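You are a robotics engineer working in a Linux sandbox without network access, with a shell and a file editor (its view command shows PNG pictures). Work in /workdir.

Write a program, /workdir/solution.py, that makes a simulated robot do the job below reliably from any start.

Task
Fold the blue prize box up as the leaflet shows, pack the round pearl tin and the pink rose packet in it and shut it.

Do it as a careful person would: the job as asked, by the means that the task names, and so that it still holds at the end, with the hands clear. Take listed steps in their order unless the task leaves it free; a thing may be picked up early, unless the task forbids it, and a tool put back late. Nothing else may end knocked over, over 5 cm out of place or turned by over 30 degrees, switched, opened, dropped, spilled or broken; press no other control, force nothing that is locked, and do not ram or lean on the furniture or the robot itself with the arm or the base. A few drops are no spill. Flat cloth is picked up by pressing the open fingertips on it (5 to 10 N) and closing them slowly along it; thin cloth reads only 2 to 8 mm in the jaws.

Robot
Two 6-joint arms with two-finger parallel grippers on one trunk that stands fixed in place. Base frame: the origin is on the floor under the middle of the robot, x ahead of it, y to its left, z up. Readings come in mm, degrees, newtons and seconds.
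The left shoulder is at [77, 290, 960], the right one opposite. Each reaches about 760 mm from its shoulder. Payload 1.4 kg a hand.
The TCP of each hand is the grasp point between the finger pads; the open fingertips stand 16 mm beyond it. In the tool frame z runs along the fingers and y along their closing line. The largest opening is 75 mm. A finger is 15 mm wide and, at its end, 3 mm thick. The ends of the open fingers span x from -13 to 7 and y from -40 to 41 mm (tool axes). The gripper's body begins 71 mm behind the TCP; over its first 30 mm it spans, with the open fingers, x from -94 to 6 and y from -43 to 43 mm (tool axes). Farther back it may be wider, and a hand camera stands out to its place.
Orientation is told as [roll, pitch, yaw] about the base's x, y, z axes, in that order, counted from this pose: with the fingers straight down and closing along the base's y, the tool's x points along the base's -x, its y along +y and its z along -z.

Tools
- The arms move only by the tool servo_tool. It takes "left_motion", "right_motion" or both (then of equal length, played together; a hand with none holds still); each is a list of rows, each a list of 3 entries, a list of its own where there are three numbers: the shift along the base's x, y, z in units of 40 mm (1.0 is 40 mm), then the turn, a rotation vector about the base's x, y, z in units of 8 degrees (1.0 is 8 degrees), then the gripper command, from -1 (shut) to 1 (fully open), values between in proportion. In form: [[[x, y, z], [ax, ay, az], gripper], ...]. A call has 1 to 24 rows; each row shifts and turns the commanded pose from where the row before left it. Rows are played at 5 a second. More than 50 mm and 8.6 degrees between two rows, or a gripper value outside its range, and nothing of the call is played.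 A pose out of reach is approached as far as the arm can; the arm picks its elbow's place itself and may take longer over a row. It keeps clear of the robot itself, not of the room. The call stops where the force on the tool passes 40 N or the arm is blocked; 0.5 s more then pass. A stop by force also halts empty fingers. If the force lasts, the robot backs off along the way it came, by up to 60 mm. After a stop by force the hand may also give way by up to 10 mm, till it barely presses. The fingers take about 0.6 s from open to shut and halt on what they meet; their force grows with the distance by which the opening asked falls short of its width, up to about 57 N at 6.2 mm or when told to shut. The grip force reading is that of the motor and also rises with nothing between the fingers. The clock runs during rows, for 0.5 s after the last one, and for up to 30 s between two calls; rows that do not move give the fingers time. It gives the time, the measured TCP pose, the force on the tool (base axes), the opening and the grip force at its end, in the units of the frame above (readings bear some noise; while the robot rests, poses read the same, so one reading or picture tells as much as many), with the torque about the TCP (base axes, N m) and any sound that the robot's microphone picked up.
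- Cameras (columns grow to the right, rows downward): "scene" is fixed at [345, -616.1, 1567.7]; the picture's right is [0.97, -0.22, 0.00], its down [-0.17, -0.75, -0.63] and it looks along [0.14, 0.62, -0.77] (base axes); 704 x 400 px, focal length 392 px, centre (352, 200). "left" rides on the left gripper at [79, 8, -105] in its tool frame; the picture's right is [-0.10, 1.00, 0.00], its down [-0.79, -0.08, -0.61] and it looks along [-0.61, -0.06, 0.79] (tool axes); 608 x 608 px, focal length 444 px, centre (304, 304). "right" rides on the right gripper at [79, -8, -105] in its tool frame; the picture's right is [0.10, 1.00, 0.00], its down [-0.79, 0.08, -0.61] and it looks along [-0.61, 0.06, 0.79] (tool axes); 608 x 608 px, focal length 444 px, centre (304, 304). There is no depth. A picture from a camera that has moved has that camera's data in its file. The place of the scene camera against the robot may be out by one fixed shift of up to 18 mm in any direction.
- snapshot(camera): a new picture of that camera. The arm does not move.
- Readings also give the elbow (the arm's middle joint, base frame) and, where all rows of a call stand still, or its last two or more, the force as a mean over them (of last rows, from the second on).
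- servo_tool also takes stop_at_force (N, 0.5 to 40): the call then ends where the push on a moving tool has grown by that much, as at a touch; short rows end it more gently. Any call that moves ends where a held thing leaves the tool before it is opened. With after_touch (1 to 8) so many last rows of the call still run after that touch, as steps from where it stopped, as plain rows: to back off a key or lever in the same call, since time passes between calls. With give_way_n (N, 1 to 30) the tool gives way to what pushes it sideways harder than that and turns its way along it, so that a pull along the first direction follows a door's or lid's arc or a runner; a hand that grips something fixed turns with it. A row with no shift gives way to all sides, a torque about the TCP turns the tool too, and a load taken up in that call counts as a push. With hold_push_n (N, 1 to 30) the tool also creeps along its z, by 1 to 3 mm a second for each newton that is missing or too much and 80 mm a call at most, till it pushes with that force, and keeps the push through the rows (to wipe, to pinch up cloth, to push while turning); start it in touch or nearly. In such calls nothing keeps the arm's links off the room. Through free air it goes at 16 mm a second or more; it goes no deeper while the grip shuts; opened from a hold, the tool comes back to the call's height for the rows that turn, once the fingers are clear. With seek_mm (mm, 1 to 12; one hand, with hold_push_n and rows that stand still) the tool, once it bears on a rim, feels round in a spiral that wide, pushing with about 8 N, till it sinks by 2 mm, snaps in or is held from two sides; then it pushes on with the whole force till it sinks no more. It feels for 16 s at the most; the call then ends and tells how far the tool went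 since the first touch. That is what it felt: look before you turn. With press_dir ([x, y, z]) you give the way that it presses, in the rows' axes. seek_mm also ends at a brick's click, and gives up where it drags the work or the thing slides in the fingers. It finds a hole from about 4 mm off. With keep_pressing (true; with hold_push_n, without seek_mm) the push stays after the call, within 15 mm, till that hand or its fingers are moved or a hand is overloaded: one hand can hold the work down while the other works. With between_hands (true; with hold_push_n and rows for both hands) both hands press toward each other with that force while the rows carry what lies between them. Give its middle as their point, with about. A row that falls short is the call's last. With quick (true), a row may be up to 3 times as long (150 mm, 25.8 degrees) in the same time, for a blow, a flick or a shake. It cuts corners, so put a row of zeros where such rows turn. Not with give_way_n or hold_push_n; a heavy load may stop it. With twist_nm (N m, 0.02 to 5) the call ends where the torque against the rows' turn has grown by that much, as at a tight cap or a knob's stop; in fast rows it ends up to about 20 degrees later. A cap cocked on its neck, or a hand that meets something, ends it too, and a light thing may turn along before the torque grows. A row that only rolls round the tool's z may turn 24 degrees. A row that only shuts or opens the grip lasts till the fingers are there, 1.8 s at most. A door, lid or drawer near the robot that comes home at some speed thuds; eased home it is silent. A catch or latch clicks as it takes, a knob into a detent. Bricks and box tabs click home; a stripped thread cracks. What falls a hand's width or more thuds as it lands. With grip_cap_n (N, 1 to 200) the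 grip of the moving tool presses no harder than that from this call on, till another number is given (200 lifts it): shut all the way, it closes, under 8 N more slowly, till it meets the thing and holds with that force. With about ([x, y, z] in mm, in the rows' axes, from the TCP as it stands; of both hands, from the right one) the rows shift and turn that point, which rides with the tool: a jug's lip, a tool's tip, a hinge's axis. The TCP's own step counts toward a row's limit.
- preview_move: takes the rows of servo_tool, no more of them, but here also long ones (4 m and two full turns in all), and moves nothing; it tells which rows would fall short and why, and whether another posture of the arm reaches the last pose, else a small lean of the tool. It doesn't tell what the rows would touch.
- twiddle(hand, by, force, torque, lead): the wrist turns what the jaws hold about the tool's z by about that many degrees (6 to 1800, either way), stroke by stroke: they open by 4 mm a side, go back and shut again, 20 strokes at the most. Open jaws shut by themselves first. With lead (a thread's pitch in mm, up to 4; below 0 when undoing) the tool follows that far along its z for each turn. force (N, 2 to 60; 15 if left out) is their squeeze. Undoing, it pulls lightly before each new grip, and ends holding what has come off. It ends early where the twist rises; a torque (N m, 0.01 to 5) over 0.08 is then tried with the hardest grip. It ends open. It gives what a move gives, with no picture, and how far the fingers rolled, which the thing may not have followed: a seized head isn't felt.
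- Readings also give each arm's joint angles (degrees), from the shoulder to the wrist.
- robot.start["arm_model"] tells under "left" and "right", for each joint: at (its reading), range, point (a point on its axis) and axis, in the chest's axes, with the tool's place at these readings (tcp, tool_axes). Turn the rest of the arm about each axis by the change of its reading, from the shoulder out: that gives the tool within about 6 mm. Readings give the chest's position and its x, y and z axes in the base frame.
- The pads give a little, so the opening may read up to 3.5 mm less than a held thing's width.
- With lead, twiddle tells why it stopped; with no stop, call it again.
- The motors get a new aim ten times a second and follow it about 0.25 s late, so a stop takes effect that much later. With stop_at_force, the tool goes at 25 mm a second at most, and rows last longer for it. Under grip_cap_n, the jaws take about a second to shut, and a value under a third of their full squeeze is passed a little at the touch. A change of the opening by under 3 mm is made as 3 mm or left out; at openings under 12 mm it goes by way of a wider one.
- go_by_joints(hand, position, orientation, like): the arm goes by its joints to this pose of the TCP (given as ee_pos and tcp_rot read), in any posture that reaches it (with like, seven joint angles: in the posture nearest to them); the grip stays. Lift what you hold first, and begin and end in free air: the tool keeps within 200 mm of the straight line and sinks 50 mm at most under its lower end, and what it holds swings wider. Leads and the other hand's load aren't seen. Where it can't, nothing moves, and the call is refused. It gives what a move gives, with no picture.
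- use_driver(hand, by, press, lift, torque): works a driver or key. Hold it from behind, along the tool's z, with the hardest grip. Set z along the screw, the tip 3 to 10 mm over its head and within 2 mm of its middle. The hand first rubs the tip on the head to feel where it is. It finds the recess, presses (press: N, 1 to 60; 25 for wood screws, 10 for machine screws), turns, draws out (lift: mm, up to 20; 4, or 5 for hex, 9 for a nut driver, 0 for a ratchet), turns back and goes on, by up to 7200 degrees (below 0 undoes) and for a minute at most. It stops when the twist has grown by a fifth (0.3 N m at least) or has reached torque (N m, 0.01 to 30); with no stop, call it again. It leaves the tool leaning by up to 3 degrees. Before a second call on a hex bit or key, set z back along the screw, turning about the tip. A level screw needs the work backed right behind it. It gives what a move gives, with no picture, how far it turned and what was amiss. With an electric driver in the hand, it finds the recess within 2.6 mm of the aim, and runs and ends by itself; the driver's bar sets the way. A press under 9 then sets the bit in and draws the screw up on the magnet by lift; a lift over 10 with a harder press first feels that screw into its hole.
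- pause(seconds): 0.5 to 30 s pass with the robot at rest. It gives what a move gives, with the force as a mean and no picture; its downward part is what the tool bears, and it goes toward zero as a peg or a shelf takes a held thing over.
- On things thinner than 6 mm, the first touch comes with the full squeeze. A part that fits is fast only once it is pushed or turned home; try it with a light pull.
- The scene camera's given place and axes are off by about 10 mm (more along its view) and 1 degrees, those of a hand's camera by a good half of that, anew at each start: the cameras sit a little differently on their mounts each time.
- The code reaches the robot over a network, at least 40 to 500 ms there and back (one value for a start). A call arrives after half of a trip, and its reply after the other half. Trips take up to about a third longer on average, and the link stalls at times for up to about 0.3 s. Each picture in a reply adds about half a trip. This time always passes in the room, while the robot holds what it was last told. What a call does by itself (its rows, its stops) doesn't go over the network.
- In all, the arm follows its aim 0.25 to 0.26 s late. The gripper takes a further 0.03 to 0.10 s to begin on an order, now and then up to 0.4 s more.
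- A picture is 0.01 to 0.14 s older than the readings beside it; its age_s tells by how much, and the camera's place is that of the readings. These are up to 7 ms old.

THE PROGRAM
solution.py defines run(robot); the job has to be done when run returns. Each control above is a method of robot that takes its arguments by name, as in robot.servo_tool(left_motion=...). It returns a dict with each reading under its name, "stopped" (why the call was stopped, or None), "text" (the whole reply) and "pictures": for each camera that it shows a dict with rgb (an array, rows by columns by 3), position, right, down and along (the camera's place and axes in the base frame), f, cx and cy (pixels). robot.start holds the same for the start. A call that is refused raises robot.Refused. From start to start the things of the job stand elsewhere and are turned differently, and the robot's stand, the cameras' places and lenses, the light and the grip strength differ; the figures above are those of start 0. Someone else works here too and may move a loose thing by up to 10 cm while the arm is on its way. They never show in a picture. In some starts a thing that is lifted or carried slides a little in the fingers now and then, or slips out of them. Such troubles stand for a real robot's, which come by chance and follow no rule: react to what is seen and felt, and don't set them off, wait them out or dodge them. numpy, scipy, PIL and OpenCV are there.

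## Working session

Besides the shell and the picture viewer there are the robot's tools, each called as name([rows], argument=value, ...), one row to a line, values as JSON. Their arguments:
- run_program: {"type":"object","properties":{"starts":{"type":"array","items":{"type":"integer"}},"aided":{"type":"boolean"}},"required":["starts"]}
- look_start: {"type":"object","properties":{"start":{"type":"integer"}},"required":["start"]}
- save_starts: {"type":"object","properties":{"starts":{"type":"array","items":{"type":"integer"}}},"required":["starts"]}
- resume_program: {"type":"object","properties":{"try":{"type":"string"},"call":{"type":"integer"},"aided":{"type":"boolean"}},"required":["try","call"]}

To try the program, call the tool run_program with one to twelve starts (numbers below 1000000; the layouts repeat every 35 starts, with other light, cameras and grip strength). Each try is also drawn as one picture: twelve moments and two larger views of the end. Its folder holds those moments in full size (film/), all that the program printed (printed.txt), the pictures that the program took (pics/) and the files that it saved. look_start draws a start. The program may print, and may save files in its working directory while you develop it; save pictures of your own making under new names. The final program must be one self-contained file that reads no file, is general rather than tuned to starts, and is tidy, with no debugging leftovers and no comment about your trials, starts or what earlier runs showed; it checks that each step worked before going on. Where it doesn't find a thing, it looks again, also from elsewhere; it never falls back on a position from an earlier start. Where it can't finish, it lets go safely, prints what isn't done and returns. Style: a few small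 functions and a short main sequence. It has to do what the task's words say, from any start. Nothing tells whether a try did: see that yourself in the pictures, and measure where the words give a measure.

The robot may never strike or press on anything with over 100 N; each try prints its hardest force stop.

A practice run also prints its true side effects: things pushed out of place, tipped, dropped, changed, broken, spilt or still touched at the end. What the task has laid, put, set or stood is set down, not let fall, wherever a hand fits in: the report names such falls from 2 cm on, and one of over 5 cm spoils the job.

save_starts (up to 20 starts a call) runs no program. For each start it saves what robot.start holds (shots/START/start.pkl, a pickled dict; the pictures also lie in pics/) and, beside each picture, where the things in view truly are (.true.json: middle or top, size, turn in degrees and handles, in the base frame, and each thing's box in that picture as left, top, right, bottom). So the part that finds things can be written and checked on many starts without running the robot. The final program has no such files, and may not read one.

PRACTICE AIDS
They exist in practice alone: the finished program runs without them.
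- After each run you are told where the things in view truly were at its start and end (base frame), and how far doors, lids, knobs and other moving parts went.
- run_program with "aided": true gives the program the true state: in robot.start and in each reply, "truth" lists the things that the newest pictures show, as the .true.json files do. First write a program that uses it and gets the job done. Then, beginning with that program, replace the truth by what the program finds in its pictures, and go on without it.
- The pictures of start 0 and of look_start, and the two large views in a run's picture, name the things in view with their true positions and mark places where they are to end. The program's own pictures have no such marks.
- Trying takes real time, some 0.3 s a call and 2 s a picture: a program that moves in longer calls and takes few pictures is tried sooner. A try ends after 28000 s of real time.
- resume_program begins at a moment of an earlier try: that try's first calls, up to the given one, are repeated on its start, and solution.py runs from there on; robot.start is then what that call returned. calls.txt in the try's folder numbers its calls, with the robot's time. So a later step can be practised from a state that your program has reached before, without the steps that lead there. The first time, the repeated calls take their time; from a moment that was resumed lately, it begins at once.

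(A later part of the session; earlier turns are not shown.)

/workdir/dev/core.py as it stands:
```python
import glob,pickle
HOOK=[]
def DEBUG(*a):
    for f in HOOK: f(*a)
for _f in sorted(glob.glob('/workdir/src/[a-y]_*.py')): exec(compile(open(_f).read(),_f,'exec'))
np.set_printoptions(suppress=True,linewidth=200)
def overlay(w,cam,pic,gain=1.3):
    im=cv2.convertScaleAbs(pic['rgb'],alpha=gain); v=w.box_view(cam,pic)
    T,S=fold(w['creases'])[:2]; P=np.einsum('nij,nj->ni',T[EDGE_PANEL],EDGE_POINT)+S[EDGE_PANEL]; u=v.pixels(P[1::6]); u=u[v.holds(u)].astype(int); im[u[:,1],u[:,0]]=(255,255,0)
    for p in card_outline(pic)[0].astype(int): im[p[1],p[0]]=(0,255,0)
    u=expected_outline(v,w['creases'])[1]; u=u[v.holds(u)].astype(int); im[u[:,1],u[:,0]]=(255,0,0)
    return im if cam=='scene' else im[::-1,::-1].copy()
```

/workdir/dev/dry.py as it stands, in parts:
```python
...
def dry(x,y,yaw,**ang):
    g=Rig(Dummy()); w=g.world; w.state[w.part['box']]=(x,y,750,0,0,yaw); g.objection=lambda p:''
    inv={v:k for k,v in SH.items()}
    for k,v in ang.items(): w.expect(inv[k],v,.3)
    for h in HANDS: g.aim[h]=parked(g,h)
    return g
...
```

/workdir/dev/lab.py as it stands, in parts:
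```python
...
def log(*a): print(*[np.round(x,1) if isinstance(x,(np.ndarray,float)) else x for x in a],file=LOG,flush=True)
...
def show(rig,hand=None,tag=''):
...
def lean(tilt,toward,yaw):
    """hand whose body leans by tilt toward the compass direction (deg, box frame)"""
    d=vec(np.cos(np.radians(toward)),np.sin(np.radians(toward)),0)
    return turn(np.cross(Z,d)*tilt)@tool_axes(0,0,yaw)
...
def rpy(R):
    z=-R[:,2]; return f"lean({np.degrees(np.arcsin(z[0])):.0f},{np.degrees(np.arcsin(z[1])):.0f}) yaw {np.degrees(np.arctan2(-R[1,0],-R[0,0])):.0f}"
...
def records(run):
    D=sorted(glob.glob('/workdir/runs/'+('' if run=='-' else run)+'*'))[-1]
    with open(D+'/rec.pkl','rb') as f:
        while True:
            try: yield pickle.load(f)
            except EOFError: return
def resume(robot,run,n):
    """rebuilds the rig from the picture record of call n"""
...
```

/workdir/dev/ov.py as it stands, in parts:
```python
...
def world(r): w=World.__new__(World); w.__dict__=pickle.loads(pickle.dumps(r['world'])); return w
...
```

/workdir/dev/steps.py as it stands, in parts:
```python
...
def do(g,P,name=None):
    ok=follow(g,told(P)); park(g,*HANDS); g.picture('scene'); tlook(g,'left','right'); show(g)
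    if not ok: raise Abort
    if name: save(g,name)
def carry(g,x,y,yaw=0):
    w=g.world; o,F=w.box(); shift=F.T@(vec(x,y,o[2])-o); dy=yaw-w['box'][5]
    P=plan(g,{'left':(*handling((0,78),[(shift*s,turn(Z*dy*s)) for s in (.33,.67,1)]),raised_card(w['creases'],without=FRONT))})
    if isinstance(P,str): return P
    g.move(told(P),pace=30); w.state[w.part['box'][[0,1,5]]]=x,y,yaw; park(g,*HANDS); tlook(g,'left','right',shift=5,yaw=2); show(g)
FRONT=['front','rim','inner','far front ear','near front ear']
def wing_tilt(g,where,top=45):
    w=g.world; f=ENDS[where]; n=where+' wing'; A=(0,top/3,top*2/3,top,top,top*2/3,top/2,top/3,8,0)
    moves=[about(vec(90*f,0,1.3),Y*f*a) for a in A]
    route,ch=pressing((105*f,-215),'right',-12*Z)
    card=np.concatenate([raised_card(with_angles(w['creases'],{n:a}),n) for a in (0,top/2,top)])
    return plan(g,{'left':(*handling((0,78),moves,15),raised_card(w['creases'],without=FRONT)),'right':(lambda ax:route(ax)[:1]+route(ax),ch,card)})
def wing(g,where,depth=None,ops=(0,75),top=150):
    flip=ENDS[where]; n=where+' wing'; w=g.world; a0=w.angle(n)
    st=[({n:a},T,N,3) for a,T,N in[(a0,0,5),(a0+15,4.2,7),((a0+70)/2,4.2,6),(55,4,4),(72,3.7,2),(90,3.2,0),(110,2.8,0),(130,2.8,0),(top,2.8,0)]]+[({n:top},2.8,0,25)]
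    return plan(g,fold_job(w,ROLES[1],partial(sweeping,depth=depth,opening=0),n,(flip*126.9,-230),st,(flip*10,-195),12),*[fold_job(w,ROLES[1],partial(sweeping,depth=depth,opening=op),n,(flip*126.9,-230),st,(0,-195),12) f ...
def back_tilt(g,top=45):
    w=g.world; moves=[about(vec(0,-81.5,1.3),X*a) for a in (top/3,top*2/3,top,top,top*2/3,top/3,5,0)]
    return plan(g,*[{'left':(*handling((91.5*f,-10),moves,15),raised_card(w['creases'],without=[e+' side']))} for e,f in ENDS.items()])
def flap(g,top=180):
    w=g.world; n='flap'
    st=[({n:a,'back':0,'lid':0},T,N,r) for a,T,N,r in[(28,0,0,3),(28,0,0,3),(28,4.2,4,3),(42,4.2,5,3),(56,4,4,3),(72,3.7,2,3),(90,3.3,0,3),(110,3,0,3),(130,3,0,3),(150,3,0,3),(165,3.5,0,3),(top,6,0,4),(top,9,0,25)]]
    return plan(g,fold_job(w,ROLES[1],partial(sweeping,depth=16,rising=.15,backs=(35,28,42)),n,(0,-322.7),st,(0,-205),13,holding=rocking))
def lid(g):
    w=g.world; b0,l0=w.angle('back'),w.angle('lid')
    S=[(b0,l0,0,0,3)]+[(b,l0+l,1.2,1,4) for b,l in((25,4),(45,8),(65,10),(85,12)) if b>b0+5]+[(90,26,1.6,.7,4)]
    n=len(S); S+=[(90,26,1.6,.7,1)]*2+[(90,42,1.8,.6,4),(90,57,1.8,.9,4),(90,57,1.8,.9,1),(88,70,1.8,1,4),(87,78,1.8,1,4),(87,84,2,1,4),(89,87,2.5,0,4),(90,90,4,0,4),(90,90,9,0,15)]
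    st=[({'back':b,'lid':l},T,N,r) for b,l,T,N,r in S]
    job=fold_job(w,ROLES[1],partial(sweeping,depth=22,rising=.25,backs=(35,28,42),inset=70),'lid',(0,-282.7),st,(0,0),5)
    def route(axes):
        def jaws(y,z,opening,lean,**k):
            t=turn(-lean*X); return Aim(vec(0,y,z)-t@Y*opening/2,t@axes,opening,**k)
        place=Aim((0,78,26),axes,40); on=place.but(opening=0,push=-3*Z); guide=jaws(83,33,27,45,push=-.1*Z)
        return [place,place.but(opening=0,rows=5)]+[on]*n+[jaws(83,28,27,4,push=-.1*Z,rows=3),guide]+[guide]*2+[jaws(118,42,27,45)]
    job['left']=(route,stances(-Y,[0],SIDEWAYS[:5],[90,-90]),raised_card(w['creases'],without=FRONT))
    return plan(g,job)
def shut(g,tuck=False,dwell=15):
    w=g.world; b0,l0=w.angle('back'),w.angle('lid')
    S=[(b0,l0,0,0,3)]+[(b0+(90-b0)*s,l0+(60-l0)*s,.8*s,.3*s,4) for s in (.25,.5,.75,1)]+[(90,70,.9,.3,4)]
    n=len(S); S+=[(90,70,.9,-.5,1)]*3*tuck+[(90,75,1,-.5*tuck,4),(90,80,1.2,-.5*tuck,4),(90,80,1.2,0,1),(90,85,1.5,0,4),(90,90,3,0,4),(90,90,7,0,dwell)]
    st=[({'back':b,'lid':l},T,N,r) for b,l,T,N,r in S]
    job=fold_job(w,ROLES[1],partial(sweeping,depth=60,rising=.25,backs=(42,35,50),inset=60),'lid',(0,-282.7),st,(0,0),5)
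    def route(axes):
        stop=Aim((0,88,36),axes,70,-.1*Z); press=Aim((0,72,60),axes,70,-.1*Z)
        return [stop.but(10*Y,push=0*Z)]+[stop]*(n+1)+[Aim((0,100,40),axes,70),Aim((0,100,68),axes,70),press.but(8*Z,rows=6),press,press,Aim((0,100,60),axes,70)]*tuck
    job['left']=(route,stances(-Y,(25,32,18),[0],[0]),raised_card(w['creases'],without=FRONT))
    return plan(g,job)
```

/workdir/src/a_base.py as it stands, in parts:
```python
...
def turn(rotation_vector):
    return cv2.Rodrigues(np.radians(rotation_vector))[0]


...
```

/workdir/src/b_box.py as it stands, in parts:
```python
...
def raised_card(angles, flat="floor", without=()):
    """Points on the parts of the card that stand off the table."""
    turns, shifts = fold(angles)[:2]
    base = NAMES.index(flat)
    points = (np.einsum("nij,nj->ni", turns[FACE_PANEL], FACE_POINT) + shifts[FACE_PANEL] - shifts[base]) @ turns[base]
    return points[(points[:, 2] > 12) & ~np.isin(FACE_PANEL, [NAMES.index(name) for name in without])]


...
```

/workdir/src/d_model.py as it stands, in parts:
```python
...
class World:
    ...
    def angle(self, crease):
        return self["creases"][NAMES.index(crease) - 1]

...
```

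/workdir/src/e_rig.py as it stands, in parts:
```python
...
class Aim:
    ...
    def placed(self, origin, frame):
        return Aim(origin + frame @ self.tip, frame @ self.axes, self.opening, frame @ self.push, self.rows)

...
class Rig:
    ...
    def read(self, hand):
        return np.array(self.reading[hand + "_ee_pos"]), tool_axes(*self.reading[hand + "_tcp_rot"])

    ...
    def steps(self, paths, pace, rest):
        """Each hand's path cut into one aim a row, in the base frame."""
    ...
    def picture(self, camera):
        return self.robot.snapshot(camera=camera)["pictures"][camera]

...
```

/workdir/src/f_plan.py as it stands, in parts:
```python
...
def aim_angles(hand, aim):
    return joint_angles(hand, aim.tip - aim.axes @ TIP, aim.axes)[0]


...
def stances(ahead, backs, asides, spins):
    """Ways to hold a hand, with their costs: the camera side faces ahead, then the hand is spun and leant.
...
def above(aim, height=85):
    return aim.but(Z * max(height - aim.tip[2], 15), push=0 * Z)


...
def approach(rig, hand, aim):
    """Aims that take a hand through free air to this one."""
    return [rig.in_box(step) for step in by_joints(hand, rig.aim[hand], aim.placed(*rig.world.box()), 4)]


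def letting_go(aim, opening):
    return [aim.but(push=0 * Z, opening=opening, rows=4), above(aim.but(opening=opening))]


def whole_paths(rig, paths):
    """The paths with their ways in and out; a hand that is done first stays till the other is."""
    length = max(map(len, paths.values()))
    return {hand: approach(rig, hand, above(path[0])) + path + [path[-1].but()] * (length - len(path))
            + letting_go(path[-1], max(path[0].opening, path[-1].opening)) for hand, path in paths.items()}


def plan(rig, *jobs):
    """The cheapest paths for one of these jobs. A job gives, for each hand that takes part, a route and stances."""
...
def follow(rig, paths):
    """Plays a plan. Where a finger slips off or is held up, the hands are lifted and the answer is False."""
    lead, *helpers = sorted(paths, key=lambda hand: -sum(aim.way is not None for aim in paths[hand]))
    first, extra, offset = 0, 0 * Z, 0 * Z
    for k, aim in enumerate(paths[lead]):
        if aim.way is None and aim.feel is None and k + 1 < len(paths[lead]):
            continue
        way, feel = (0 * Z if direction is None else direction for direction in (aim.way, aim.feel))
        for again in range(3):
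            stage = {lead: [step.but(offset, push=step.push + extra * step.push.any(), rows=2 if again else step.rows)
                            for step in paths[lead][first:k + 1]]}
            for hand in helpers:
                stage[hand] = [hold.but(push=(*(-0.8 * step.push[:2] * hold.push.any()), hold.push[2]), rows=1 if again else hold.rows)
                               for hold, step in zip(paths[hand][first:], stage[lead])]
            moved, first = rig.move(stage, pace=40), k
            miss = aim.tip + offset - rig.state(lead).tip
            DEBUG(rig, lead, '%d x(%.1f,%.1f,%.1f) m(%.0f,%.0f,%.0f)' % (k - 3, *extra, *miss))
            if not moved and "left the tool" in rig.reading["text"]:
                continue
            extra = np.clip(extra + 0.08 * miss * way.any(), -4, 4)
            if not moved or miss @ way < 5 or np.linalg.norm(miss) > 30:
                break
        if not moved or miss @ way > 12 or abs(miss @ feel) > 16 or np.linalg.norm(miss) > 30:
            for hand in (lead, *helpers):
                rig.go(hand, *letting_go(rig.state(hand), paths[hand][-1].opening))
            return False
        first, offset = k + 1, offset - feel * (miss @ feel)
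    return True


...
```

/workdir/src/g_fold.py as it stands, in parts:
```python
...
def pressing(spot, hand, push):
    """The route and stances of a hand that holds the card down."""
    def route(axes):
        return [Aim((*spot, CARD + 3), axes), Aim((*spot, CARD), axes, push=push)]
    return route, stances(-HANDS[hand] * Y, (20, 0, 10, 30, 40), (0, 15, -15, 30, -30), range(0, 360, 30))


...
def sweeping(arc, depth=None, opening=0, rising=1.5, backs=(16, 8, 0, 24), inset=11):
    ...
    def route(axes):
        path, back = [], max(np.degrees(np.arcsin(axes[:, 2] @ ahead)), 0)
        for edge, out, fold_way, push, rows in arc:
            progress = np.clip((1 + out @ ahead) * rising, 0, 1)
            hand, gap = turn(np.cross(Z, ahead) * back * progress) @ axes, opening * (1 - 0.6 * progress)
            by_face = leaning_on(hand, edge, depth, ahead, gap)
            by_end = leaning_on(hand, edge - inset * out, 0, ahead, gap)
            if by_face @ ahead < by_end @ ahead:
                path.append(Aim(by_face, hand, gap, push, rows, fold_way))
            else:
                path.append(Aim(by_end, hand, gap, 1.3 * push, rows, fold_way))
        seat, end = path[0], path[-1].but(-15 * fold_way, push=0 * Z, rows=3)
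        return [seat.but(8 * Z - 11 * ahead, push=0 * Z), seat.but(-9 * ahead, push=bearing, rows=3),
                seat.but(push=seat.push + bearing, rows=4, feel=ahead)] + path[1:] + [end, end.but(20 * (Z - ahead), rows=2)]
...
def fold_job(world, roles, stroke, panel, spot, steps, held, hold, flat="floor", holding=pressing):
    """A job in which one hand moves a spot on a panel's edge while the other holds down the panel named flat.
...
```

resume_program(try="051_start15", call=308, aided=true)

```text
start 15: the program ran to its end; ended at 694 s after 42 calls; force stops 0; side effects: none; picture: runs/055_start15/film.png
truly, at the start (base frame, mm): blue prize box middle [461.0, -76.0, 751.0], turned -175.0 degrees; round pearl tin middle [360.0, 229.0, 760.0], turned 10.0 degrees; blue prize box inside top [461.0, -78.0, 753.0], turned -175.0 degrees; pink rose packet middle [588.0, -475.0, 760.0], turned -86.0 degrees; blue prize box right back ear middle [355.0, -191.0, 751.0], turned to 0.0 degrees (shut 90.0, open 0.0); blue prize box right front ear middle [337.0, 21.0, 751.0], turned to -0.0 degrees (shut 90.0, open 0.0); blue prize box right lid wing middle [375.0, -294.0, 751.0], turned to 0.0 degrees (shut 90.0, open 0.0); blue prize box right side middle [346.0, -86.0, 751.0], turned to 0.0 degrees (shut 90.0, open 0.0); blue prize box back wall middle [470.0, -181.0, 751.0], turned to -0.0 degrees (shut 90.0, open 0.0); blue prize box lid middle [479.0, -281.0, 751.0], turned to 0.0 degrees (shut 90.0, open 0.0); blue prize box wall top middle [449.0, 57.0, 751.0], turned to -0.0 degrees (shut 90.0, open 0.0); blue prize box inner wall middle [447.0, 84.0, 751.0], turned to 0.0 degrees (shut 90.0, open 0.0); blue prize box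 front wall middle [452.0, 30.0, 751.0], turned to -0.0 degrees (shut 90.0, open 0.0); blue prize box lid flap middle [488.0, -377.0, 751.0], turned to 0.0 degrees (shut 90.0, open 0.0); blue prize box left back ear middle [585.0, -170.0, 751.0], turned to 0.0 degrees (shut 90.0, open 0.0); blue prize box left lid wing middle [585.0, -275.0, 751.0], turned to 0.0 degrees (shut 90.0, open 0.0)
truly, at the end (base frame, mm): blue prize box middle [409.0, 125.0, 751.0], turned 176.0 degrees; round pearl tin middle [361.0, 237.0, 760.0], turned 8.0 degrees; blue prize box inside top [409.0, 124.0, 753.0], turned 176.0 degrees; pink rose packet middle [588.0, -475.0, 760.0], turned -86.0 degrees; blue prize box wall top middle [415.0, 204.0, 800.0], turned to 80.5 degrees (shut 90.0, open 0.0); blue prize box front wall middle [415.0, 207.0, 776.0], turned to 89.5 degrees (shut 90.0, open 0.0); blue prize box inner wall middle [414.0, 200.0, 777.0], turned to 98.6 degrees (shut 90.0, open 0.0); blue prize box right side middle [318.0, 131.0, 776.0], turned to 89.5 degrees (shut 90.0, open 0.0); blue prize box lid flap middle [407.0, 84.0, 927.0], turned to 92.4 degrees (shut 90.0, open 0.0); blue prize box right lid wing middle [319.0, 64.0, 859.0], turned to 91.9 degrees (shut 90.0, open 0.0); blue prize box lid middle [404.0, 40.0, 862.0], turned to 56.8 degrees (shut 90.0, open 0.0); blue prize box right back ear middle [339.0, 50.0, 776.0], turned to 86.8 degrees (shut 90.0, open 0.0); blue prize box left side middle [501.0, 119.0, 776.0], turned to 89.5 degrees (shut 90.0, open 0.0); blue prize box left lid wing middle [490.0, 53.0, 859.0], turned to 94.4 degrees (shut 90.0, open 0.0); blue prize box back wall middle [403.0, 29.0, 771.0], turned to 52.6 degrees (shut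 90.0, open 0.0); blue prize box left back ear middle [469.0, 41.0, 776.0], turned to 86.8 degrees (shut 90.0, open 0.0)
truly, parts that move: blue prize box right back ear turns from 90 (shut) to 0 (open) degrees: 0 at the start, 0 to 90.1 on the way, 86.8 at the end; blue prize box right front ear turns from 90 (shut) to 0 (open) degrees: -0 at the start, -0 to -0 on the way, -0 at the end; blue prize box right lid wing turns from 90 (shut) to 0 (open) degrees: 0 at the start, 0 to 92 on the way, 91.9 at the end; blue prize box right side turns from 90 (shut) to 0 (open) degrees: 0 at the start, 0 to 89.5 on the way, 89.5 at the end; blue prize box back wall turns from 90 (shut) to 0 (open) degrees: -0 at the start, -0 to 90.5 on the way, 52.6 at the end; blue prize box lid turns from 90 (shut) to 0 (open) degrees: 0 at the start, 0 to 92.2 on the way, 56.8 at the end; blue prize box wall top turns from 90 (shut) to 0 (open) degrees: -0 at the start, -0 to 80.5 on the way, 80.5 at the end; blue prize box inner wall turns from 90 (shut) to 0 (open) degrees: 0 at the start, 0 to 98.7 on the way, 98.6 at the end
```

```bash
cd /workdir; bash dev/L; cd dev; python3 ov.py - 5 0.5 raw
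```

```text
look 310 [-9.9 3.5 -0.1]
plan r lean(-0,-32) yaw -0 l lean(-0,25) yaw 90
313 3 x(0,0,0.0) m(3,-3,2) r(-3,-113,130) front=90 rim=80 inner=99 back=50 lid=40 flap=93 FS=89 FFE=90 FBE=86 FW=95 NS=90 NFE=83 NBE=87 NW=92 x=406 y=118 yaw=-4
314 4 x(0,0,0.0) m(4,-2,1) r(-4,-80,133) back=62 lid=43
315 5 x(0.4,-0.2,0.1) m(3,-2,2) r(-3,-50,127) back=71 lid=50 FBE=88
316 6 x(0.6,-0.3,0.2) m(2,-1,2) r(-2,-23,114) back=80 lid=55
317 7 x(0.8,-0.4,0.4) m(1,-1,2) r(-1,-0,96) back=90 lid=62
318 8 x(0.9,-0.5,0.6) m(0,0,-0) r(-0,6,83) lid=69 FBE=90
319 9 x(0.9,-0.4,0.6) m(-2,-5,-2) r(2,11,85) x=409 y=124
320 10 x(0.7,-0.8,0.4) m(-2,-5,1) r(2,11,82)
321 l(1,100,70)
322 11 x(0.6,-1.2,0.5) m(-1,-2,3) r(1,9,80) lid=72 flap=105
323 l(-2,74,68)
324 12 x(0.5,-1.4,0.7) m(-1,-1,-3) r(1,10,78) lid=74
325 l(-2,74,59)
326 13 x(0.4,-1.4,0.5) m(-1,0,-2) r(1,11,70) lid=80
327 l(-4,74,57)
328 14 x(0.3,-1.4,0.3) m(1,2,6) r(-1,8,62) lid=84 flap=94
329 15 x(0.4,-1.2,0.8) m(0,3,3) r(-0,9,57) lid=88
330 16 x(0.4,-0.9,1.0) m(1,3,3) r(-1,9,49) lid=92
343 17 x(0.5,-0.7,1.2) m(1,1,2) r(-1,11,49)
344 l(4,102,60) x=407 y=119
345 21 x(0.5,-0.6,1.4) m(-3,-12,4) r(3,4,98) back=84 lid=68 x=409 y=124
look 350 [-11. 1.6 0.5]
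350 front=90 rim=80 inner=99 back=53 lid=57 flap=92 FS=90 FFE=90 FBE=87 FW=94 NS=90 NFE=83 NBE=87 NW=92 x=409 y=125 yaw=-4
```

View /workdir/pics/a.png

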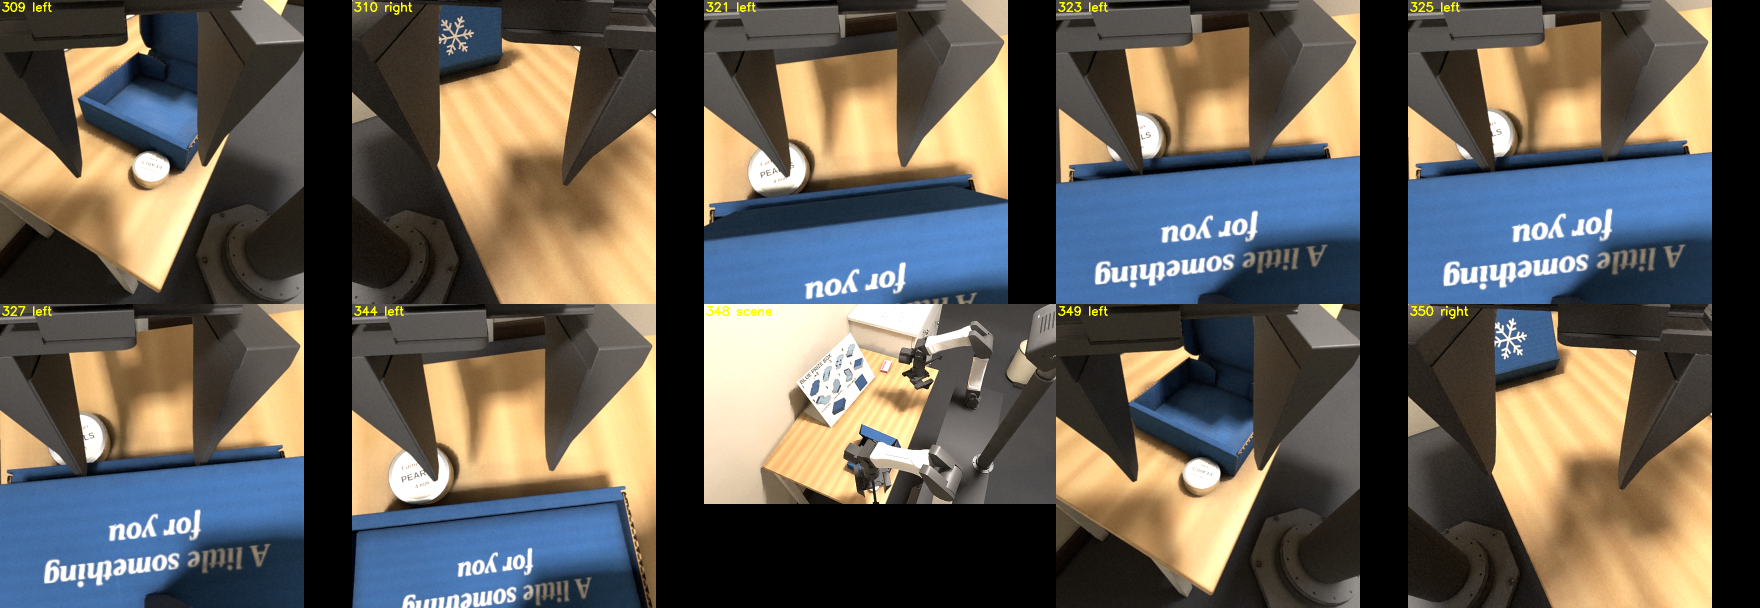

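```bash
cd /workdir; cat runs/046_start15/solution.py; python3 - <<'E'
s=open('dev/steps.py').read()
s=s[:s.index('def lid(g')]
s+='''def lid(g):
    w=g.world; b0,l0=w.angle('back'),w.angle('lid')
    S=[(b0,l0,0,0,3)]+[(b,l0+l,1,.8,4) for b,l in((25,4),(45,8),(65,10),(85,12)) if b>b0+5]+[(90,22,1.5,.3,4)]
    n=len(S); S+=[(90,22,1.5,.3,1)]*2+[(90,40,1.6,.3,4),(90,52,1.6,.3,4),(90,52,1.6,.3,15),(75,42,.5,0,4),(55,34,0,0,4)]
    st=[({'back':b,'lid':l},T,N,r) for b,l,T,N,r in S]
    job=fold_job(w,ROLES[1],partial(sweeping,depth=22,rising=.25,backs=(35,28,42),inset=70),'lid',(0,-282.7),st,(0,0),5)
    def route(axes):
        def jaws(y,z,opening,lean,**k):
            t=turn(-lean*X); return Aim(vec(0,y,z)-t@Y*opening/2,t@axes,opening,**k)
        place=Aim((0,78,26),axes,40); on=place.but(opening=0,push=-3*Z); guide=jaws(83,33,27,45,push=-.1*Z)
        return [place,place.but(opening=0,rows=5)]+[on]*n+[jaws(83,28,27,4,push=-.1*Z,rows=3),guide]
    job['left']=(route,stances(-Y,[0],SIDEWAYS[:5],[90,-90]),raised_card(w['creases'],without=FRONT))
    return plan(g,job)
def shut(g,dwell=5):
    w=g.world; b0,l0=w.angle('back'),w.angle('lid')
    S=[(b0,l0,0,0,3)]+[(b0+(90-b0)*s,l0+(55-l0)*s,1*s,.3*s,4) for s in (.25,.5,.75,1)]+[(90,64,1.8,.3,4),(90,70,1.8,.3,4)]
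    n=len(S); S+=[(90,70,1.5,.3,1)]*2+[(90,70,1,-.5,1)]*2+[(90,75,1.8,-.5,4),(90,80,2,-.5,4),(90,80,2,0,1),(90,85,3,0,4),(90,90,4,0,4),(90,90,7,0,dwell)]
    st=[({'back':b,'lid':l},T,N,r) for b,l,T,N,r in S]
    job=fold_job(w,ROLES[1],partial(sweeping,depth=60,rising=.25,backs=(42,35,50),inset=60),'lid',(0,-282.7),st,(0,0),5)
    def route(axes):
        stop=Aim((0,88,36),axes,70,-.1*Z)
        return [stop.but(10*Y,push=0*Z)]+[stop]*(n+1)+[Aim((0,y,z),axes,70,-p*Z,r) for y,z,p,r in((108,40,0,1),(105,86,0,1),(85,78,.1,4),(71,71,.1,4),(72,60,.1,1),(72,58,.1,1),(100,60,0,1))]
    job['left']=(route,stances(-Y,(25,32,18),[0],[0]),raised_card(w['creases'],without=FRONT))
    return plan(g,job)
'''
s=s.replace("(130,2.8,0),(top,2.8,0)]]","(130,2.8,0),(top,2.8,0)] if a<=top]").replace("(165,3.5,0,3),(top,6,0,4),(top,9,0,25)]]","(top,3,0,3),(top,3,0,25)] if a<=top]")
open('dev/steps.py','w').write(s)
E
cat > solution.py <<'E'
import sys; sys.path.insert(0,'/workdir/dev')
from steps import *
@guarded
def run(robot):
    g=resume(robot,'045',189); w=g.world
    carry(g,395,90); do(g,wing_tilt(g,'far')); do(g,wing(g,'far',ops=(0,75),top=108))
    do(g,wing(g,'near',10,(0,),108)); do(g,back_tilt(g)); do(g,flap(g,122)); do(g,lid(g))
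    HOOK.append(lambda g,h,t: int(t.split()[0]) in (11,12,13,15,19) and (g.picture('left'),show(g,'left')))
    do(g,shut(g))
E
```

```text
import sys; sys.path.insert(0,'/workdir/dev')
from steps import *
@guarded
def run(robot):
    g=resume(robot,'045',189); w=g.world
    carry(g,392,90); do(g,wing_tilt(g,'far')); do(g,wing(g,'far')); do(g,wing(g,'near',10,(0,)))
```

resume_program(try="045_start15", call=189, aided=true)

```text
start 15: the program ran to its end; ended at 432 s after 25 calls; force stops 1, the hardest at 40 N; side effects: none; picture: runs/056_start15/film.png
truly, at the start (base frame, mm): blue prize box middle [461.0, -76.0, 751.0], turned -175.0 degrees; round pearl tin middle [360.0, 229.0, 760.0], turned 10.0 degrees; blue prize box inside top [461.0, -78.0, 753.0], turned -175.0 degrees; pink rose packet middle [588.0, -475.0, 760.0], turned -86.0 degrees; blue prize box right back ear middle [355.0, -191.0, 751.0], turned to 0.0 degrees (shut 90.0, open 0.0); blue prize box right front ear middle [337.0, 21.0, 751.0], turned to -0.0 degrees (shut 90.0, open 0.0); blue prize box right lid wing middle [375.0, -294.0, 751.0], turned to 0.0 degrees (shut 90.0, open 0.0); blue prize box right side middle [346.0, -86.0, 751.0], turned to 0.0 degrees (shut 90.0, open 0.0); blue prize box back wall middle [470.0, -181.0, 751.0], turned to -0.0 degrees (shut 90.0, open 0.0); blue prize box lid middle [479.0, -281.0, 751.0], turned to 0.0 degrees (shut 90.0, open 0.0); blue prize box wall top middle [449.0, 57.0, 751.0], turned to -0.0 degrees (shut 90.0, open 0.0); blue prize box inner wall middle [447.0, 84.0, 751.0], turned to 0.0 degrees (shut 90.0, open 0.0); blue prize box front wall middle [452.0, 30.0, 751.0], turned to -0.0 degrees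 (shut 90.0, open 0.0); blue prize box lid flap middle [488.0, -377.0, 751.0], turned to 0.0 degrees (shut 90.0, open 0.0); blue prize box left back ear middle [585.0, -170.0, 751.0], turned to 0.0 degrees (shut 90.0, open 0.0); blue prize box left lid wing middle [585.0, -275.0, 751.0], turned to 0.0 degrees (shut 90.0, open 0.0)
truly, at the end (base frame, mm): blue prize box middle [404.0, 93.0, 752.0], turned 179.0 degrees; round pearl tin middle [360.0, 229.0, 760.0], turned 10.0 degrees; blue prize box inside top [404.0, 91.0, 753.0], turned 179.0 degrees; pink rose packet middle [588.0, -475.0, 760.0], turned -86.0 degrees; blue prize box wall top middle [406.0, 171.0, 800.0], turned to 81.2 degrees (shut 90.0, open 0.0); blue prize box front wall middle [406.0, 174.0, 776.0], turned to 89.5 degrees (shut 90.0, open 0.0); blue prize box lid flap middle [397.0, -210.0, 752.0], turned to 0.2 degrees (shut 90.0, open 0.0); blue prize box inner wall middle [406.0, 167.0, 777.0], turned to 97.8 degrees (shut 90.0, open 0.0); blue prize box left front ear middle [469.0, 169.0, 776.0], turned to 89.6 degrees (shut 90.0, open 0.0); blue prize box right side middle [313.0, 95.0, 776.0], turned to 91.2 degrees (shut 90.0, open 0.0); blue prize box right lid wing middle [293.0, -114.0, 752.0], turned to 0.3 degrees (shut 90.0, open 0.0); blue prize box lid middle [399.0, -114.0, 751.0], turned to 0.1 degrees (shut 90.0, open 0.0); blue prize box left side middle [496.0, 90.0, 776.0], turned to 88.8 degrees (shut 90.0, open 0.0); blue prize box left lid wing middle [504.0, -119.0, 755.0], turned to 11.1 degrees (shut 90.0, open 0.0); blue prize box right back ear middle [338.0, 13.0, 775.0], turned to 83.6 degrees (shut 90.0, open 0.0); blue prize box back wall middle [401.0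, -13.0, 752.0], turned to -0.1 degrees (shut 90.0, open 0.0)
truly, parts that move: blue prize box right back ear turns from 90 (shut) to 0 (open) degrees: 0 at the start, -8.5 to 146.3 on the way, 83.6 at the end; blue prize box right front ear turns from 90 (shut) to 0 (open) degrees: -0 at the start, -8.5 to 144.8 on the way, 89.6 at the end; blue prize box right lid wing turns from 90 (shut) to 0 (open) degrees: 0 at the start, 0 to 0.3 on the way, 0.3 at the end; blue prize box right side turns from 90 (shut) to 0 (open) degrees: 0 at the start, 0 to 138.5 on the way, 91.2 at the end; blue prize box back wall turns from 90 (shut) to 0 (open) degrees: -0 at the start, -0.7 to 12.3 on the way, -0.1 at the end; blue prize box lid turns from 90 (shut) to 0 (open) degrees: 0 at the start, -0.4 to 5.4 on the way, 0.1 at the end; blue prize box wall top turns from 90 (shut) to 0 (open) degrees: -0 at the start, -0 to 97.7 on the way, 81.2 at the end; blue prize box inner wall turns from 90 (shut) to 0 (open) degrees: 0 at the start, 0 to 108.2 on the way, 97.8 at the end
```

```bash
cd /workdir; bash dev/L | sed 's/ x([^)]*)//; s/front=.*inner=[0-9]*//'
```

```text
plan l lean(-15,-0) yaw -0
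look 195 [-9.4 3.5 0.6]
195  FS=89 FFE=90 FBE=84 NS=91 NFE=90 NBE=84 x=403 y=88
plan l lean(-35,-0) yaw -0 r lean(-0,-20) yaw 90
200 14 m(-2,-0,-2) l(2,78,87) FW=11 y=92
look 204 [-9.3 3.2 0.3]
204  FS=89 FFE=90 FBE=83 FW=11 NS=91 NFE=90 NBE=84 x=404 y=92
plan r lean(9,-20) yaw -93 l lean(-15,29) yaw -147
 ! 207 ['stopped in row 8 (left hand): the force on the tool passed its limit at 40 N (the readings are from after the stop); the commanded pose is now the measured one']
207 3 m(-7,-0,-7) r(95,-230,14)
look 214 [-9.2 2.8 0.2]
214  FS=89 FFE=90 FBE=83 FW=11 NS=91 NFE=90 NBE=84 x=404 y=93
ABORT 
```

```bash
cd /workdir; python3 - <<'E'
s=open('dev/lab.py').read()
s=s.replace("""            else:
                extra=""","""            else:
                with open('reads.pkl','ab') as f: pickle.dump(dict({k:v for k,v in r.items() if k not in('pictures','truth','text')},n=s.n),f)
                for h in HANDS:
                    F=np.linalg.norm(r[h+'_wrist_force'])
                    if F>28: log('   F',s.n,h,np.round(r[h+'_wrist_force']),'q3',r[h+'_joint angles'][3])
                extra=""")
open('dev/lab.py','w').write(s)
s=open('dev/steps.py').read()
s=s.replace("(flip*126.9,-230),st,(flip*10,-195),12)","(flip*126.9,-205),st,(flip*10,-170),11)").replace("(flip*126.9,-230),st,(0,-195),12)","(flip*126.9,-205),st,(0,-170),11)")
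open('dev/steps.py','w').write(s)
E
cd dev; python3 - <<'E'
from dry import *
import steps
g=dry(395,95,0,FS=89,NS=91,FFE=90,NFE=90,FBE=85,NBE=85,front=90,rim=81,inner=98,FW=11)
a=Aim((10,-195,2.6),lean(0,0,0))
for c,ax in pressing((0,0),'left',0*Z)[1]:
    if rpy(ax)=='lean(-15,29) yaw -147': print(aim_angles('left',Aim((10,-195,2.6),ax).placed(*g.world.box())).round())
P=steps.wing(g,'far',ops=(0,75),top=108)
for h,p in P.items(): print(h,rpy(p[6].axes),aim_angles(h,p[6].placed(*g.world.box())).round())
for run in ('046','047'):
  for r in records(run):
    if r['cam']=='left': print(run,r['n'],r['reading']['left_wrist_force'],r['reading']['right_wrist_force'])
E
```

```text
[ 52.  45. 104.  -1.  85. -92.]
right lean(9,-10) yaw -92 [ 14.  57.  70.  59.  78. 104.]
left lean(-15,29) yaw -147 [ 51.  41. 112.  -5.  84. -93.]
046 194 [0.7, -0.9, -0.9] [0.4, -0.1, -1.0]
046 204 [0.6, -0.3, -0.4] [2.0, 0.7, 0.2]
046 223 [-0.8, -0.4, -1.3] [2.1, 0.4, -0.7]
046 235 [-2.6, -1.6, -1.9] [1.4, 1.2, 0.0]
047 243 [2.5, -1.1, -0.2] [-0.9, 0.9, -0.7]
047 252 [-5.9, -0.3, -2.1] [-0.1, 1.2, -0.1]
047 273 [2.5, -0.9, -0.4] [1.5, 1.0, 0.1]
```

```bash
cd /workdir/dev; python3 - <<'E'
from dry import *
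import steps
g=dry(395,95,0,FS=89,NS=91,FFE=90,NFE=90,FBE=85,NBE=85,front=90,rim=81,inner=98,FW=11)
P=steps.wing(g,'far',ops=(0,75),top=108)
S=g.steps({h:p[:7] for h,p in P.items()},40,0)
print(len(S['left'])); print([(k,round(a.tip[2]-750),round(a.push[2])) for k,a in enumerate(S['left'])][20:])
E
cd ..; python3 - <<'E'
s=open('src/f_plan.py').read()
s=s.replace("""    return {hand: approach(rig, hand, above(path[0])) + path + [path[-1].but()] * (length - len(path))
            + letting_go(path[-1], max(path[0].opening, path[-1].opening)) for hand, path in paths.items()}""","""    return {hand: approach(rig, hand, above(path[0])) + [path[0].but(12 * Z), path[0].but(rows=3)] + path[1:]
            + [path[-1].but()] * (length - len(path)) + letting_go(path[-1], max(path[0].opening, path[-1].opening))
            for hand, path in paths.items()}""").replace("(k - 3, *extra","(k - 4, *extra")
open('src/f_plan.py','w').write(s)
E
```

```text
38
[(20, 104, 0), (21, 101, 0), (22, 99, 0), (23, 97, 0), (24, 94, 0), (25, 92, 0), (26, 90, 0), (27, 87, 0), (28, 85, 0), (29, 45, 0), (30, 6, 0), (31, 5, -4), (32, 4, -7), (33, 3, -11), (34, 3, -11), (35, 3, -11), (36, 3, -11), (37, 3, -11)]
```

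resume_program(try="045_start15", call=189, aided=true)

```text
start 15: the program ran to its end; ended at 630 s after 130 calls; force stops 0; side effects: none; picture: runs/057_start15/film.png
truly, at the start (base frame, mm): blue prize box middle [461.0, -76.0, 751.0], turned -175.0 degrees; round pearl tin middle [360.0, 229.0, 760.0], turned 10.0 degrees; blue prize box inside top [461.0, -78.0, 753.0], turned -175.0 degrees; pink rose packet middle [588.0, -475.0, 760.0], turned -86.0 degrees; blue prize box right back ear middle [355.0, -191.0, 751.0], turned to 0.0 degrees (shut 90.0, open 0.0); blue prize box right front ear middle [337.0, 21.0, 751.0], turned to -0.0 degrees (shut 90.0, open 0.0); blue prize box right lid wing middle [375.0, -294.0, 751.0], turned to 0.0 degrees (shut 90.0, open 0.0); blue prize box right side middle [346.0, -86.0, 751.0], turned to 0.0 degrees (shut 90.0, open 0.0); blue prize box back wall middle [470.0, -181.0, 751.0], turned to -0.0 degrees (shut 90.0, open 0.0); blue prize box lid middle [479.0, -281.0, 751.0], turned to 0.0 degrees (shut 90.0, open 0.0); blue prize box wall top middle [449.0, 57.0, 751.0], turned to -0.0 degrees (shut 90.0, open 0.0); blue prize box inner wall middle [447.0, 84.0, 751.0], turned to 0.0 degrees (shut 90.0, open 0.0); blue prize box front wall middle [452.0, 30.0, 751.0], turned to -0.0 degrees (shut 90.0, open 0.0); blue prize box lid flap middle [488.0, -377.0, 751.0], turned to 0.0 degrees (shut 90.0, open 0.0); blue prize box left back ear middle [585.0, -170.0, 751.0], turned to 0.0 degrees (shut 90.0, open 0.0); blue prize box left lid wing middle [585.0, -275.0, 751.0], turned to 0.0 degrees (shut 90.0, open 0.0)
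truly, at the end (base frame, mm): blue prize box middle [396.0, 95.0, 751.0], turned 179.0 degrees; round pearl tin middle [360.0, 229.0, 760.0], turned 10.0 degrees; blue prize box inside top [396.0, 94.0, 753.0], turned 179.0 degrees; pink rose packet middle [588.0, -475.0, 760.0], turned -86.0 degrees; blue prize box lid flap middle [389.0, -192.0, 805.0], turned to 56.4 degrees (shut 90.0, open 0.0); blue prize box wall top middle [397.0, 174.0, 800.0], turned to 82.9 degrees (shut 90.0, open 0.0); blue prize box front wall middle [397.0, 177.0, 776.0], turned to 89.4 degrees (shut 90.0, open 0.0); blue prize box inner wall middle [397.0, 170.0, 777.0], turned to 96.1 degrees (shut 90.0, open 0.0); blue prize box right lid wing middle [298.0, -107.0, 791.0], turned to 70.8 degrees (shut 90.0, open 0.0); blue prize box left front ear middle [460.0, 172.0, 776.0], turned to 89.6 degrees (shut 90.0, open 0.0); blue prize box right side middle [304.0, 97.0, 776.0], turned to 89.8 degrees (shut 90.0, open 0.0); blue prize box lid middle [391.0, -109.0, 774.0], turned to -0.9 degrees (shut 90.0, open 0.0); blue prize box left lid wing middle [486.0, -111.0, 791.0], turned to 63.5 degrees (shut 90.0, open 0.0); blue prize box left side middle [488.0, 93.0, 776.0], turned to 88.8 degrees (shut 90.0, open 0.0); blue prize box right back ear middle [329.0, 15.0, 776.0], turned to 83.5 degrees (shut 90.0, open 0.0); blue prize box back wall middle [393.0, -10.0, 756.0], turned to 10.8 degrees (shut 90.0, open 0.0)
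truly, parts that move: blue prize box right back ear turns from 90 (shut) to 0 (open) degrees: 0 at the start, 0 to 85.9 on the way, 83.5 at the end; blue prize box right front ear turns from 90 (shut) to 0 (open) degrees: -0 at the start, -0 to -0 on the way, -0 at the end; blue prize box right lid wing turns from 90 (shut) to 0 (open) degrees: 0 at the start, -0.2 to 124.7 on the way, 70.8 at the end; blue prize box right side turns from 90 (shut) to 0 (open) degrees: 0 at the start, 0 to 91.3 on the way, 89.8 at the end; blue prize box back wall turns from 90 (shut) to 0 (open) degrees: -0 at the start, -0.3 to 39.2 on the way, 10.8 at the end; blue prize box lid turns from 90 (shut) to 0 (open) degrees: 0 at the start, -4.4 to 5.8 on the way, -0.9 at the end; blue prize box wall top turns from 90 (shut) to 0 (open) degrees: -0 at the start, -0 to 83.5 on the way, 82.9 at the end; blue prize box inner wall turns from 90 (shut) to 0 (open) degrees: 0 at the start, 0 to 99.6 on the way, 96.1 at the end
```

```bash
cd /workdir; bash dev/L | sed 's/ x([^)]*)//; s/front=.*inner=[0-9]*//' | tail -n +8
```

```text
plan r lean(9,-10) yaw -92 l lean(-15,29) yaw -147
207 3 m(0,-2,0) r(89,-203,6)
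208 4 m(0,-2,-4) r(88,-203,19) FW=30
209 5 m(-2,-2,2) r(90,-203,21) FW=37
210 6 m(-5,-1,4) r(92,-204,25) FW=47
211 6 m(-2,-0,2) r(89,-204,26) FW=51
212 7 m(1,-1,1) r(85,-204,32) FW=72
213 8 m(3,-1,-3) r(70,-204,35) FW=94
214 9 m(-3,-0,-3) r(67,-205,33) FW=100
216 10 m(4,-0,-1) r(60,-204,31) FW=113
217 14 m(-0,1,1) r(99,-205,84) FW=64
look 222 [-9.1 3.3 0.8]
222  FS=89 FFE=90 FBE=84 FW=64 NS=91 NFE=83 NBE=84 x=404 y=91 yaw=-2
plan r lean(-15,-20) yaw 96 l lean(15,29) yaw -8
224 3 m(-3,-3,-4) r(-126,-202,-4)
225 4 m(-1,2,-2) r(-124,-207,5) NW=13 x=402
226 5 m(1,3,2) r(-121,-208,13) NW=26 y=89
227 6 m(4,3,3) r(-116,-208,22) NW=42
228 6 m(4,3,3) r(-115,-208,22)
229 7 m(6,3,1) r(-108,-208,29) NW=58
230 7 m(4,3,-0) r(-106,-208,31) NW=62
231 8 m(0,2,-3) r(-90,-207,36) NW=87
232 9 m(-4,-0,-2) r(-74,-205,33) NW=111
234 10 m(-14,-7,-4) r(-64,-198,35) NW=125
235 14 m(-0,-3,-0) r(-112,-202,85) NW=71
look 239 [-7.7 3.7 1. ]
239  FS=89 FFE=90 FBE=84 FW=64 NS=91 NFE=83 NBE=84 NW=71 x=401 y=89
plan l lean(-0,27) yaw -90
244 12 m(-1,-1,-1) l(-90,-9,86) back=14 x=399
look 248 [-7.2 4.7 0.6]
248  back=14 FS=89 FFE=90 FBE=83 FW=64 NS=90 NFE=83 NBE=84 NW=71 x=399 y=89
plan r lean(-0,-34) yaw -0 l lean(-0,20) yaw 28
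251 3 m(4,-2,2) r(-4,-313,2)
252 4 m(4,-2,2) r(-4,-311,2) lid=3 flap=3 tilt=9
253 5 m(5,-14,-2) r(-5,-298,7) back=13 lid=0 flap=51 y=87 tilt=13
254 6 m(5,-11,4) r(-5,-297,8) flap=55
255 7 m(4,-3,10) r(-4,-298,9) flap=56
256 8 m(2,1,12) r(-2,-293,18) flap=69
257 9 m(-0,9,10) r(0,-292,21) flap=73
258 9 m(-2,6,6) r(2,-290,25) flap=81
259 9 m(-7,-1,-3) r(7,-282,35) flap=94
260 10 m(-8,-4,-5) r(8,-270,35) flap=113
261 11 m(-8,-2,-6) r(8,-265,34) flap=119
263 12 m(-7,-3,-5) r(7,-265,33) flap=121
264 16 m(-1,0,2) r(1,-301,83) flap=70 y=90 tilt=0
look 268 [-8.9 3.7 0.8]
268  back=13 flap=70 FS=89 FFE=90 FBE=83 FW=64 NS=90 NFE=83 NBE=84 NW=71 x=399 y=90
plan r lean(-0,-35) yaw -0 l lean(-0,-0) yaw 0
271 3 m(1,-5,-16) r(-1,-266,40) rim=83 lid=-4 flap=89 y=104 tilt=4
272 4 m(-2,-7,-3) r(2,-242,76) back=9 flap=70 y=94 tilt=2
273 5 m(3,-4,-0) r(-3,-196,135)
274 6 m(1,-2,4) r(-1,-134,167) yaw=0
275 7 m(-1,-1,5) r(1,-74,128) x=397
276 8 m(0,-4,1) r(-0,-45,126)
277 9 m(-1,-3,1) r(1,-46,127) inner=96 back=11 y=92 tilt=0
278 10 m(-0,-1,4) r(0,-47,124)
279 11 m(1,1,4) r(-1,-27,110)
280 12 m(0,4,3) r(-0,-18,99)
281 13 m(0,2,5) r(-0,-15,97)
282 14 m(-1,-2,-4) r(1,-52,127)
283 15 m(0,-1,2) r(-0,-108,123)
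284 19 m(1,-0,1) r(-1,-143,158)
share right 0.7
look 288 [-8.3 2.4 0.4]
288  back=11 lid=-2 flap=70 FS=89 FFE=90 FBE=83 FW=64 NS=90 NFE=83 NBE=84 NW=71 x=397 y=92
plan r lean(-0,-35) yaw -0 l lean(-0,32) yaw 90
291 3 m(1,4,-27) r(-1,-262,2) lid=-0 flap=45 tilt=10
292 4 m(-1,-5,-2) r(1,-215,72) flap=56 x=395 y=96 tilt=7
293 5 m(2,-5,0) r(-2,-135,130)
294 6 m(3,-1,5) r(-3,-71,130)
295 7 m(1,3,9) r(-1,-16,96) tilt=4
296 8 m(-3,-1,6) r(3,-4,86)
297 9 m(-1,-1,5) r(1,-0,79)
298 10 m(-2,-1,5) r(2,-0,78) tilt=0
299 11 m(0,-2,5) r(-0,1,78)
300 l(2,105,86)
301 12 m(-4,-7,-3) r(4,6,86)
302 l(-0,85,77)
303 13 m(0,-5,0) r(-0,4,83)
304 l(1,74,69)
305 14 m(2,-2,-2) r(-2,4,78)
306 15 m(2,1,2) r(-2,3,66)
307 l(0,76,56)
308 16 m(0,6,5) r(-0,-2,62)
309 17 m(5,8,10) r(-5,-4,49)
310 18 m(2,8,13) r(-2,-3,38)
311 19 m(6,12,28) r(-6,-7,24)
312 l(3,103,60)
share right 0.6
look 319 [-8.3 2.3 0.1]
319  back=11 flap=56 FS=89 FFE=90 FBE=83 FW=64 NS=90 NFE=83 NBE=84 NW=71 x=396 y=95
ABORT 
```

```bash
cd /workdir; python3 - <<'E'
s=open('src/g_fold.py').read()
s=s.replace("""        return [seat.but(8 * Z - 11 * ahead, push=0 * Z), seat.but(-9 * ahead, push=bearing, rows=3),""","""        run_up = (9 + 3 * np.clip(depth - 12, 0, 12) * (inset > 11)) * ahead
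        return [seat.but(8 * Z - 1.2 * run_up, push=0 * Z), seat.but(-run_up, push=bearing, rows=3),""")
open('src/g_fold.py','w').write(s)
E
cat > solution.py <<'E'
import sys; sys.path.insert(0,'/workdir/dev')
from steps import *
@guarded
def run(robot):
    g=resume(robot,'057',268); w=g.world
    do(g,lid(g))
    HOOK.append(lambda g,h,t: int(t.split()[0]) in (11,12,13,15,19) and (g.picture('left'),show(g,'left')))
    do(g,shut(g))
E
cat > dev/L <<'E'
#!/bin/bash
cd /workdir; cat $(ls -d runs/${1}* | tail -1)/log.txt | sed 's/unseen.*//; s/\.0,/,/g; s/  */ /g; s/ x([^)]*)//' | cut -c1-260
E
```

```text
(no output)
```

resume_program(try="057_start15", call=268, aided=true)

```text
start 15: the program ran to its end; ended at 637 s after 58 calls; force stops 0; side effects: none; picture: runs/058_start15/film.png
truly, at the start (base frame, mm): blue prize box middle [461.0, -76.0, 751.0], turned -175.0 degrees; round pearl tin middle [360.0, 229.0, 760.0], turned 10.0 degrees; blue prize box inside top [461.0, -78.0, 753.0], turned -175.0 degrees; pink rose packet middle [588.0, -475.0, 760.0], turned -86.0 degrees; blue prize box right back ear middle [355.0, -191.0, 751.0], turned to 0.0 degrees (shut 90.0, open 0.0); blue prize box right front ear middle [337.0, 21.0, 751.0], turned to -0.0 degrees (shut 90.0, open 0.0); blue prize box right lid wing middle [375.0, -294.0, 751.0], turned to 0.0 degrees (shut 90.0, open 0.0); blue prize box right side middle [346.0, -86.0, 751.0], turned to 0.0 degrees (shut 90.0, open 0.0); blue prize box back wall middle [470.0, -181.0, 751.0], turned to -0.0 degrees (shut 90.0, open 0.0); blue prize box lid middle [479.0, -281.0, 751.0], turned to 0.0 degrees (shut 90.0, open 0.0); blue prize box wall top middle [449.0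, 57.0, 751.0], turned to -0.0 degrees (shut 90.0, open 0.0); blue prize box inner wall middle [447.0, 84.0, 751.0], turned to 0.0 degrees (shut 90.0, open 0.0); blue prize box front wall middle [452.0, 30.0, 751.0], turned to -0.0 degrees (shut 90.0, open 0.0); blue prize box lid flap middle [488.0, -377.0, 751.0], turned to 0.0 degrees (shut 90.0, open 0.0); blue prize box left back ear middle [585.0, -170.0, 751.0], turned to 0.0 degrees (shut 90.0, open 0.0); blue prize box left lid wing middle [585.0, -275.0, 751.0], turned to 0.0 degrees (shut 90.0, open 0.0)
truly, at the end (base frame, mm): blue prize box middle [401.0, 92.0, 751.0], turned 178.0 degrees; round pearl tin middle [360.0, 229.0, 760.0], turned 10.0 degrees; pink rose packet middle [588.0, -475.0, 760.0], turned -86.0 degrees; blue prize box wall top middle [403.0, 171.0, 800.0], turned to 80.4 degrees (shut 90.0, open 0.0); blue prize box lid flap middle [403.0, 164.0, 795.0], turned to 94.6 degrees (shut 90.0, open 0.0); blue prize box front wall middle [403.0, 174.0, 776.0], turned to 89.5 degrees (shut 90.0, open 0.0); blue prize box inner wall middle [403.0, 167.0, 777.0], turned to 98.6 degrees (shut 90.0, open 0.0); blue prize box right lid wing middle [295.0, 93.0, 810.0], turned to -8.6 degrees (shut 90.0, open 0.0); blue prize box right side middle [309.0, 95.0, 776.0], turned to 89.1 degrees (shut 90.0, open 0.0); blue prize box lid middle [400.0, 87.0, 807.0], turned to 84.0 degrees (shut 90.0, open 0.0); blue prize box left lid wing middle [506.0, 87.0, 810.0], turned to -8.6 degrees (shut 90.0, open 0.0); blue prize box left side middle [492.0, 90.0, 776.0], turned to 89.1 degrees (shut 90.0, open 0.0); blue prize box back wall middle [398.0, 11.0, 776.0], turned to 90.3 degrees (shut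 90.0, open 0.0)
truly, parts that move: blue prize box right back ear turns from 90 (shut) to 0 (open) degrees: 0 at the start, 0 to 108.6 on the way, 89.8 at the end; blue prize box right front ear turns from 90 (shut) to 0 (open) degrees: -0 at the start, -0 to -0 on the way, -0 at the end; blue prize box right lid wing turns from 90 (shut) to 0 (open) degrees: 0 at the start, -18.4 to 124.7 on the way, -8.6 at the end; blue prize box right side turns from 90 (shut) to 0 (open) degrees: 0 at the start, 0 to 91.3 on the way, 89.1 at the end; blue prize box back wall turns from 90 (shut) to 0 (open) degrees: -0 at the start, -0.3 to 91.3 on the way, 90.3 at the end; blue prize box lid turns from 90 (shut) to 0 (open) degrees: 0 at the start, -0.8 to 89.5 on the way, 84 at the end; blue prize box wall top turns from 90 (shut) to 0 (open) degrees: -0 at the start, -0 to 81.1 on the way, 80.4 at the end; blue prize box inner wall turns from 90 (shut) to 0 (open) degrees: 0 at the start, 0 to 99.7 on the way, 98.6 at the end
```

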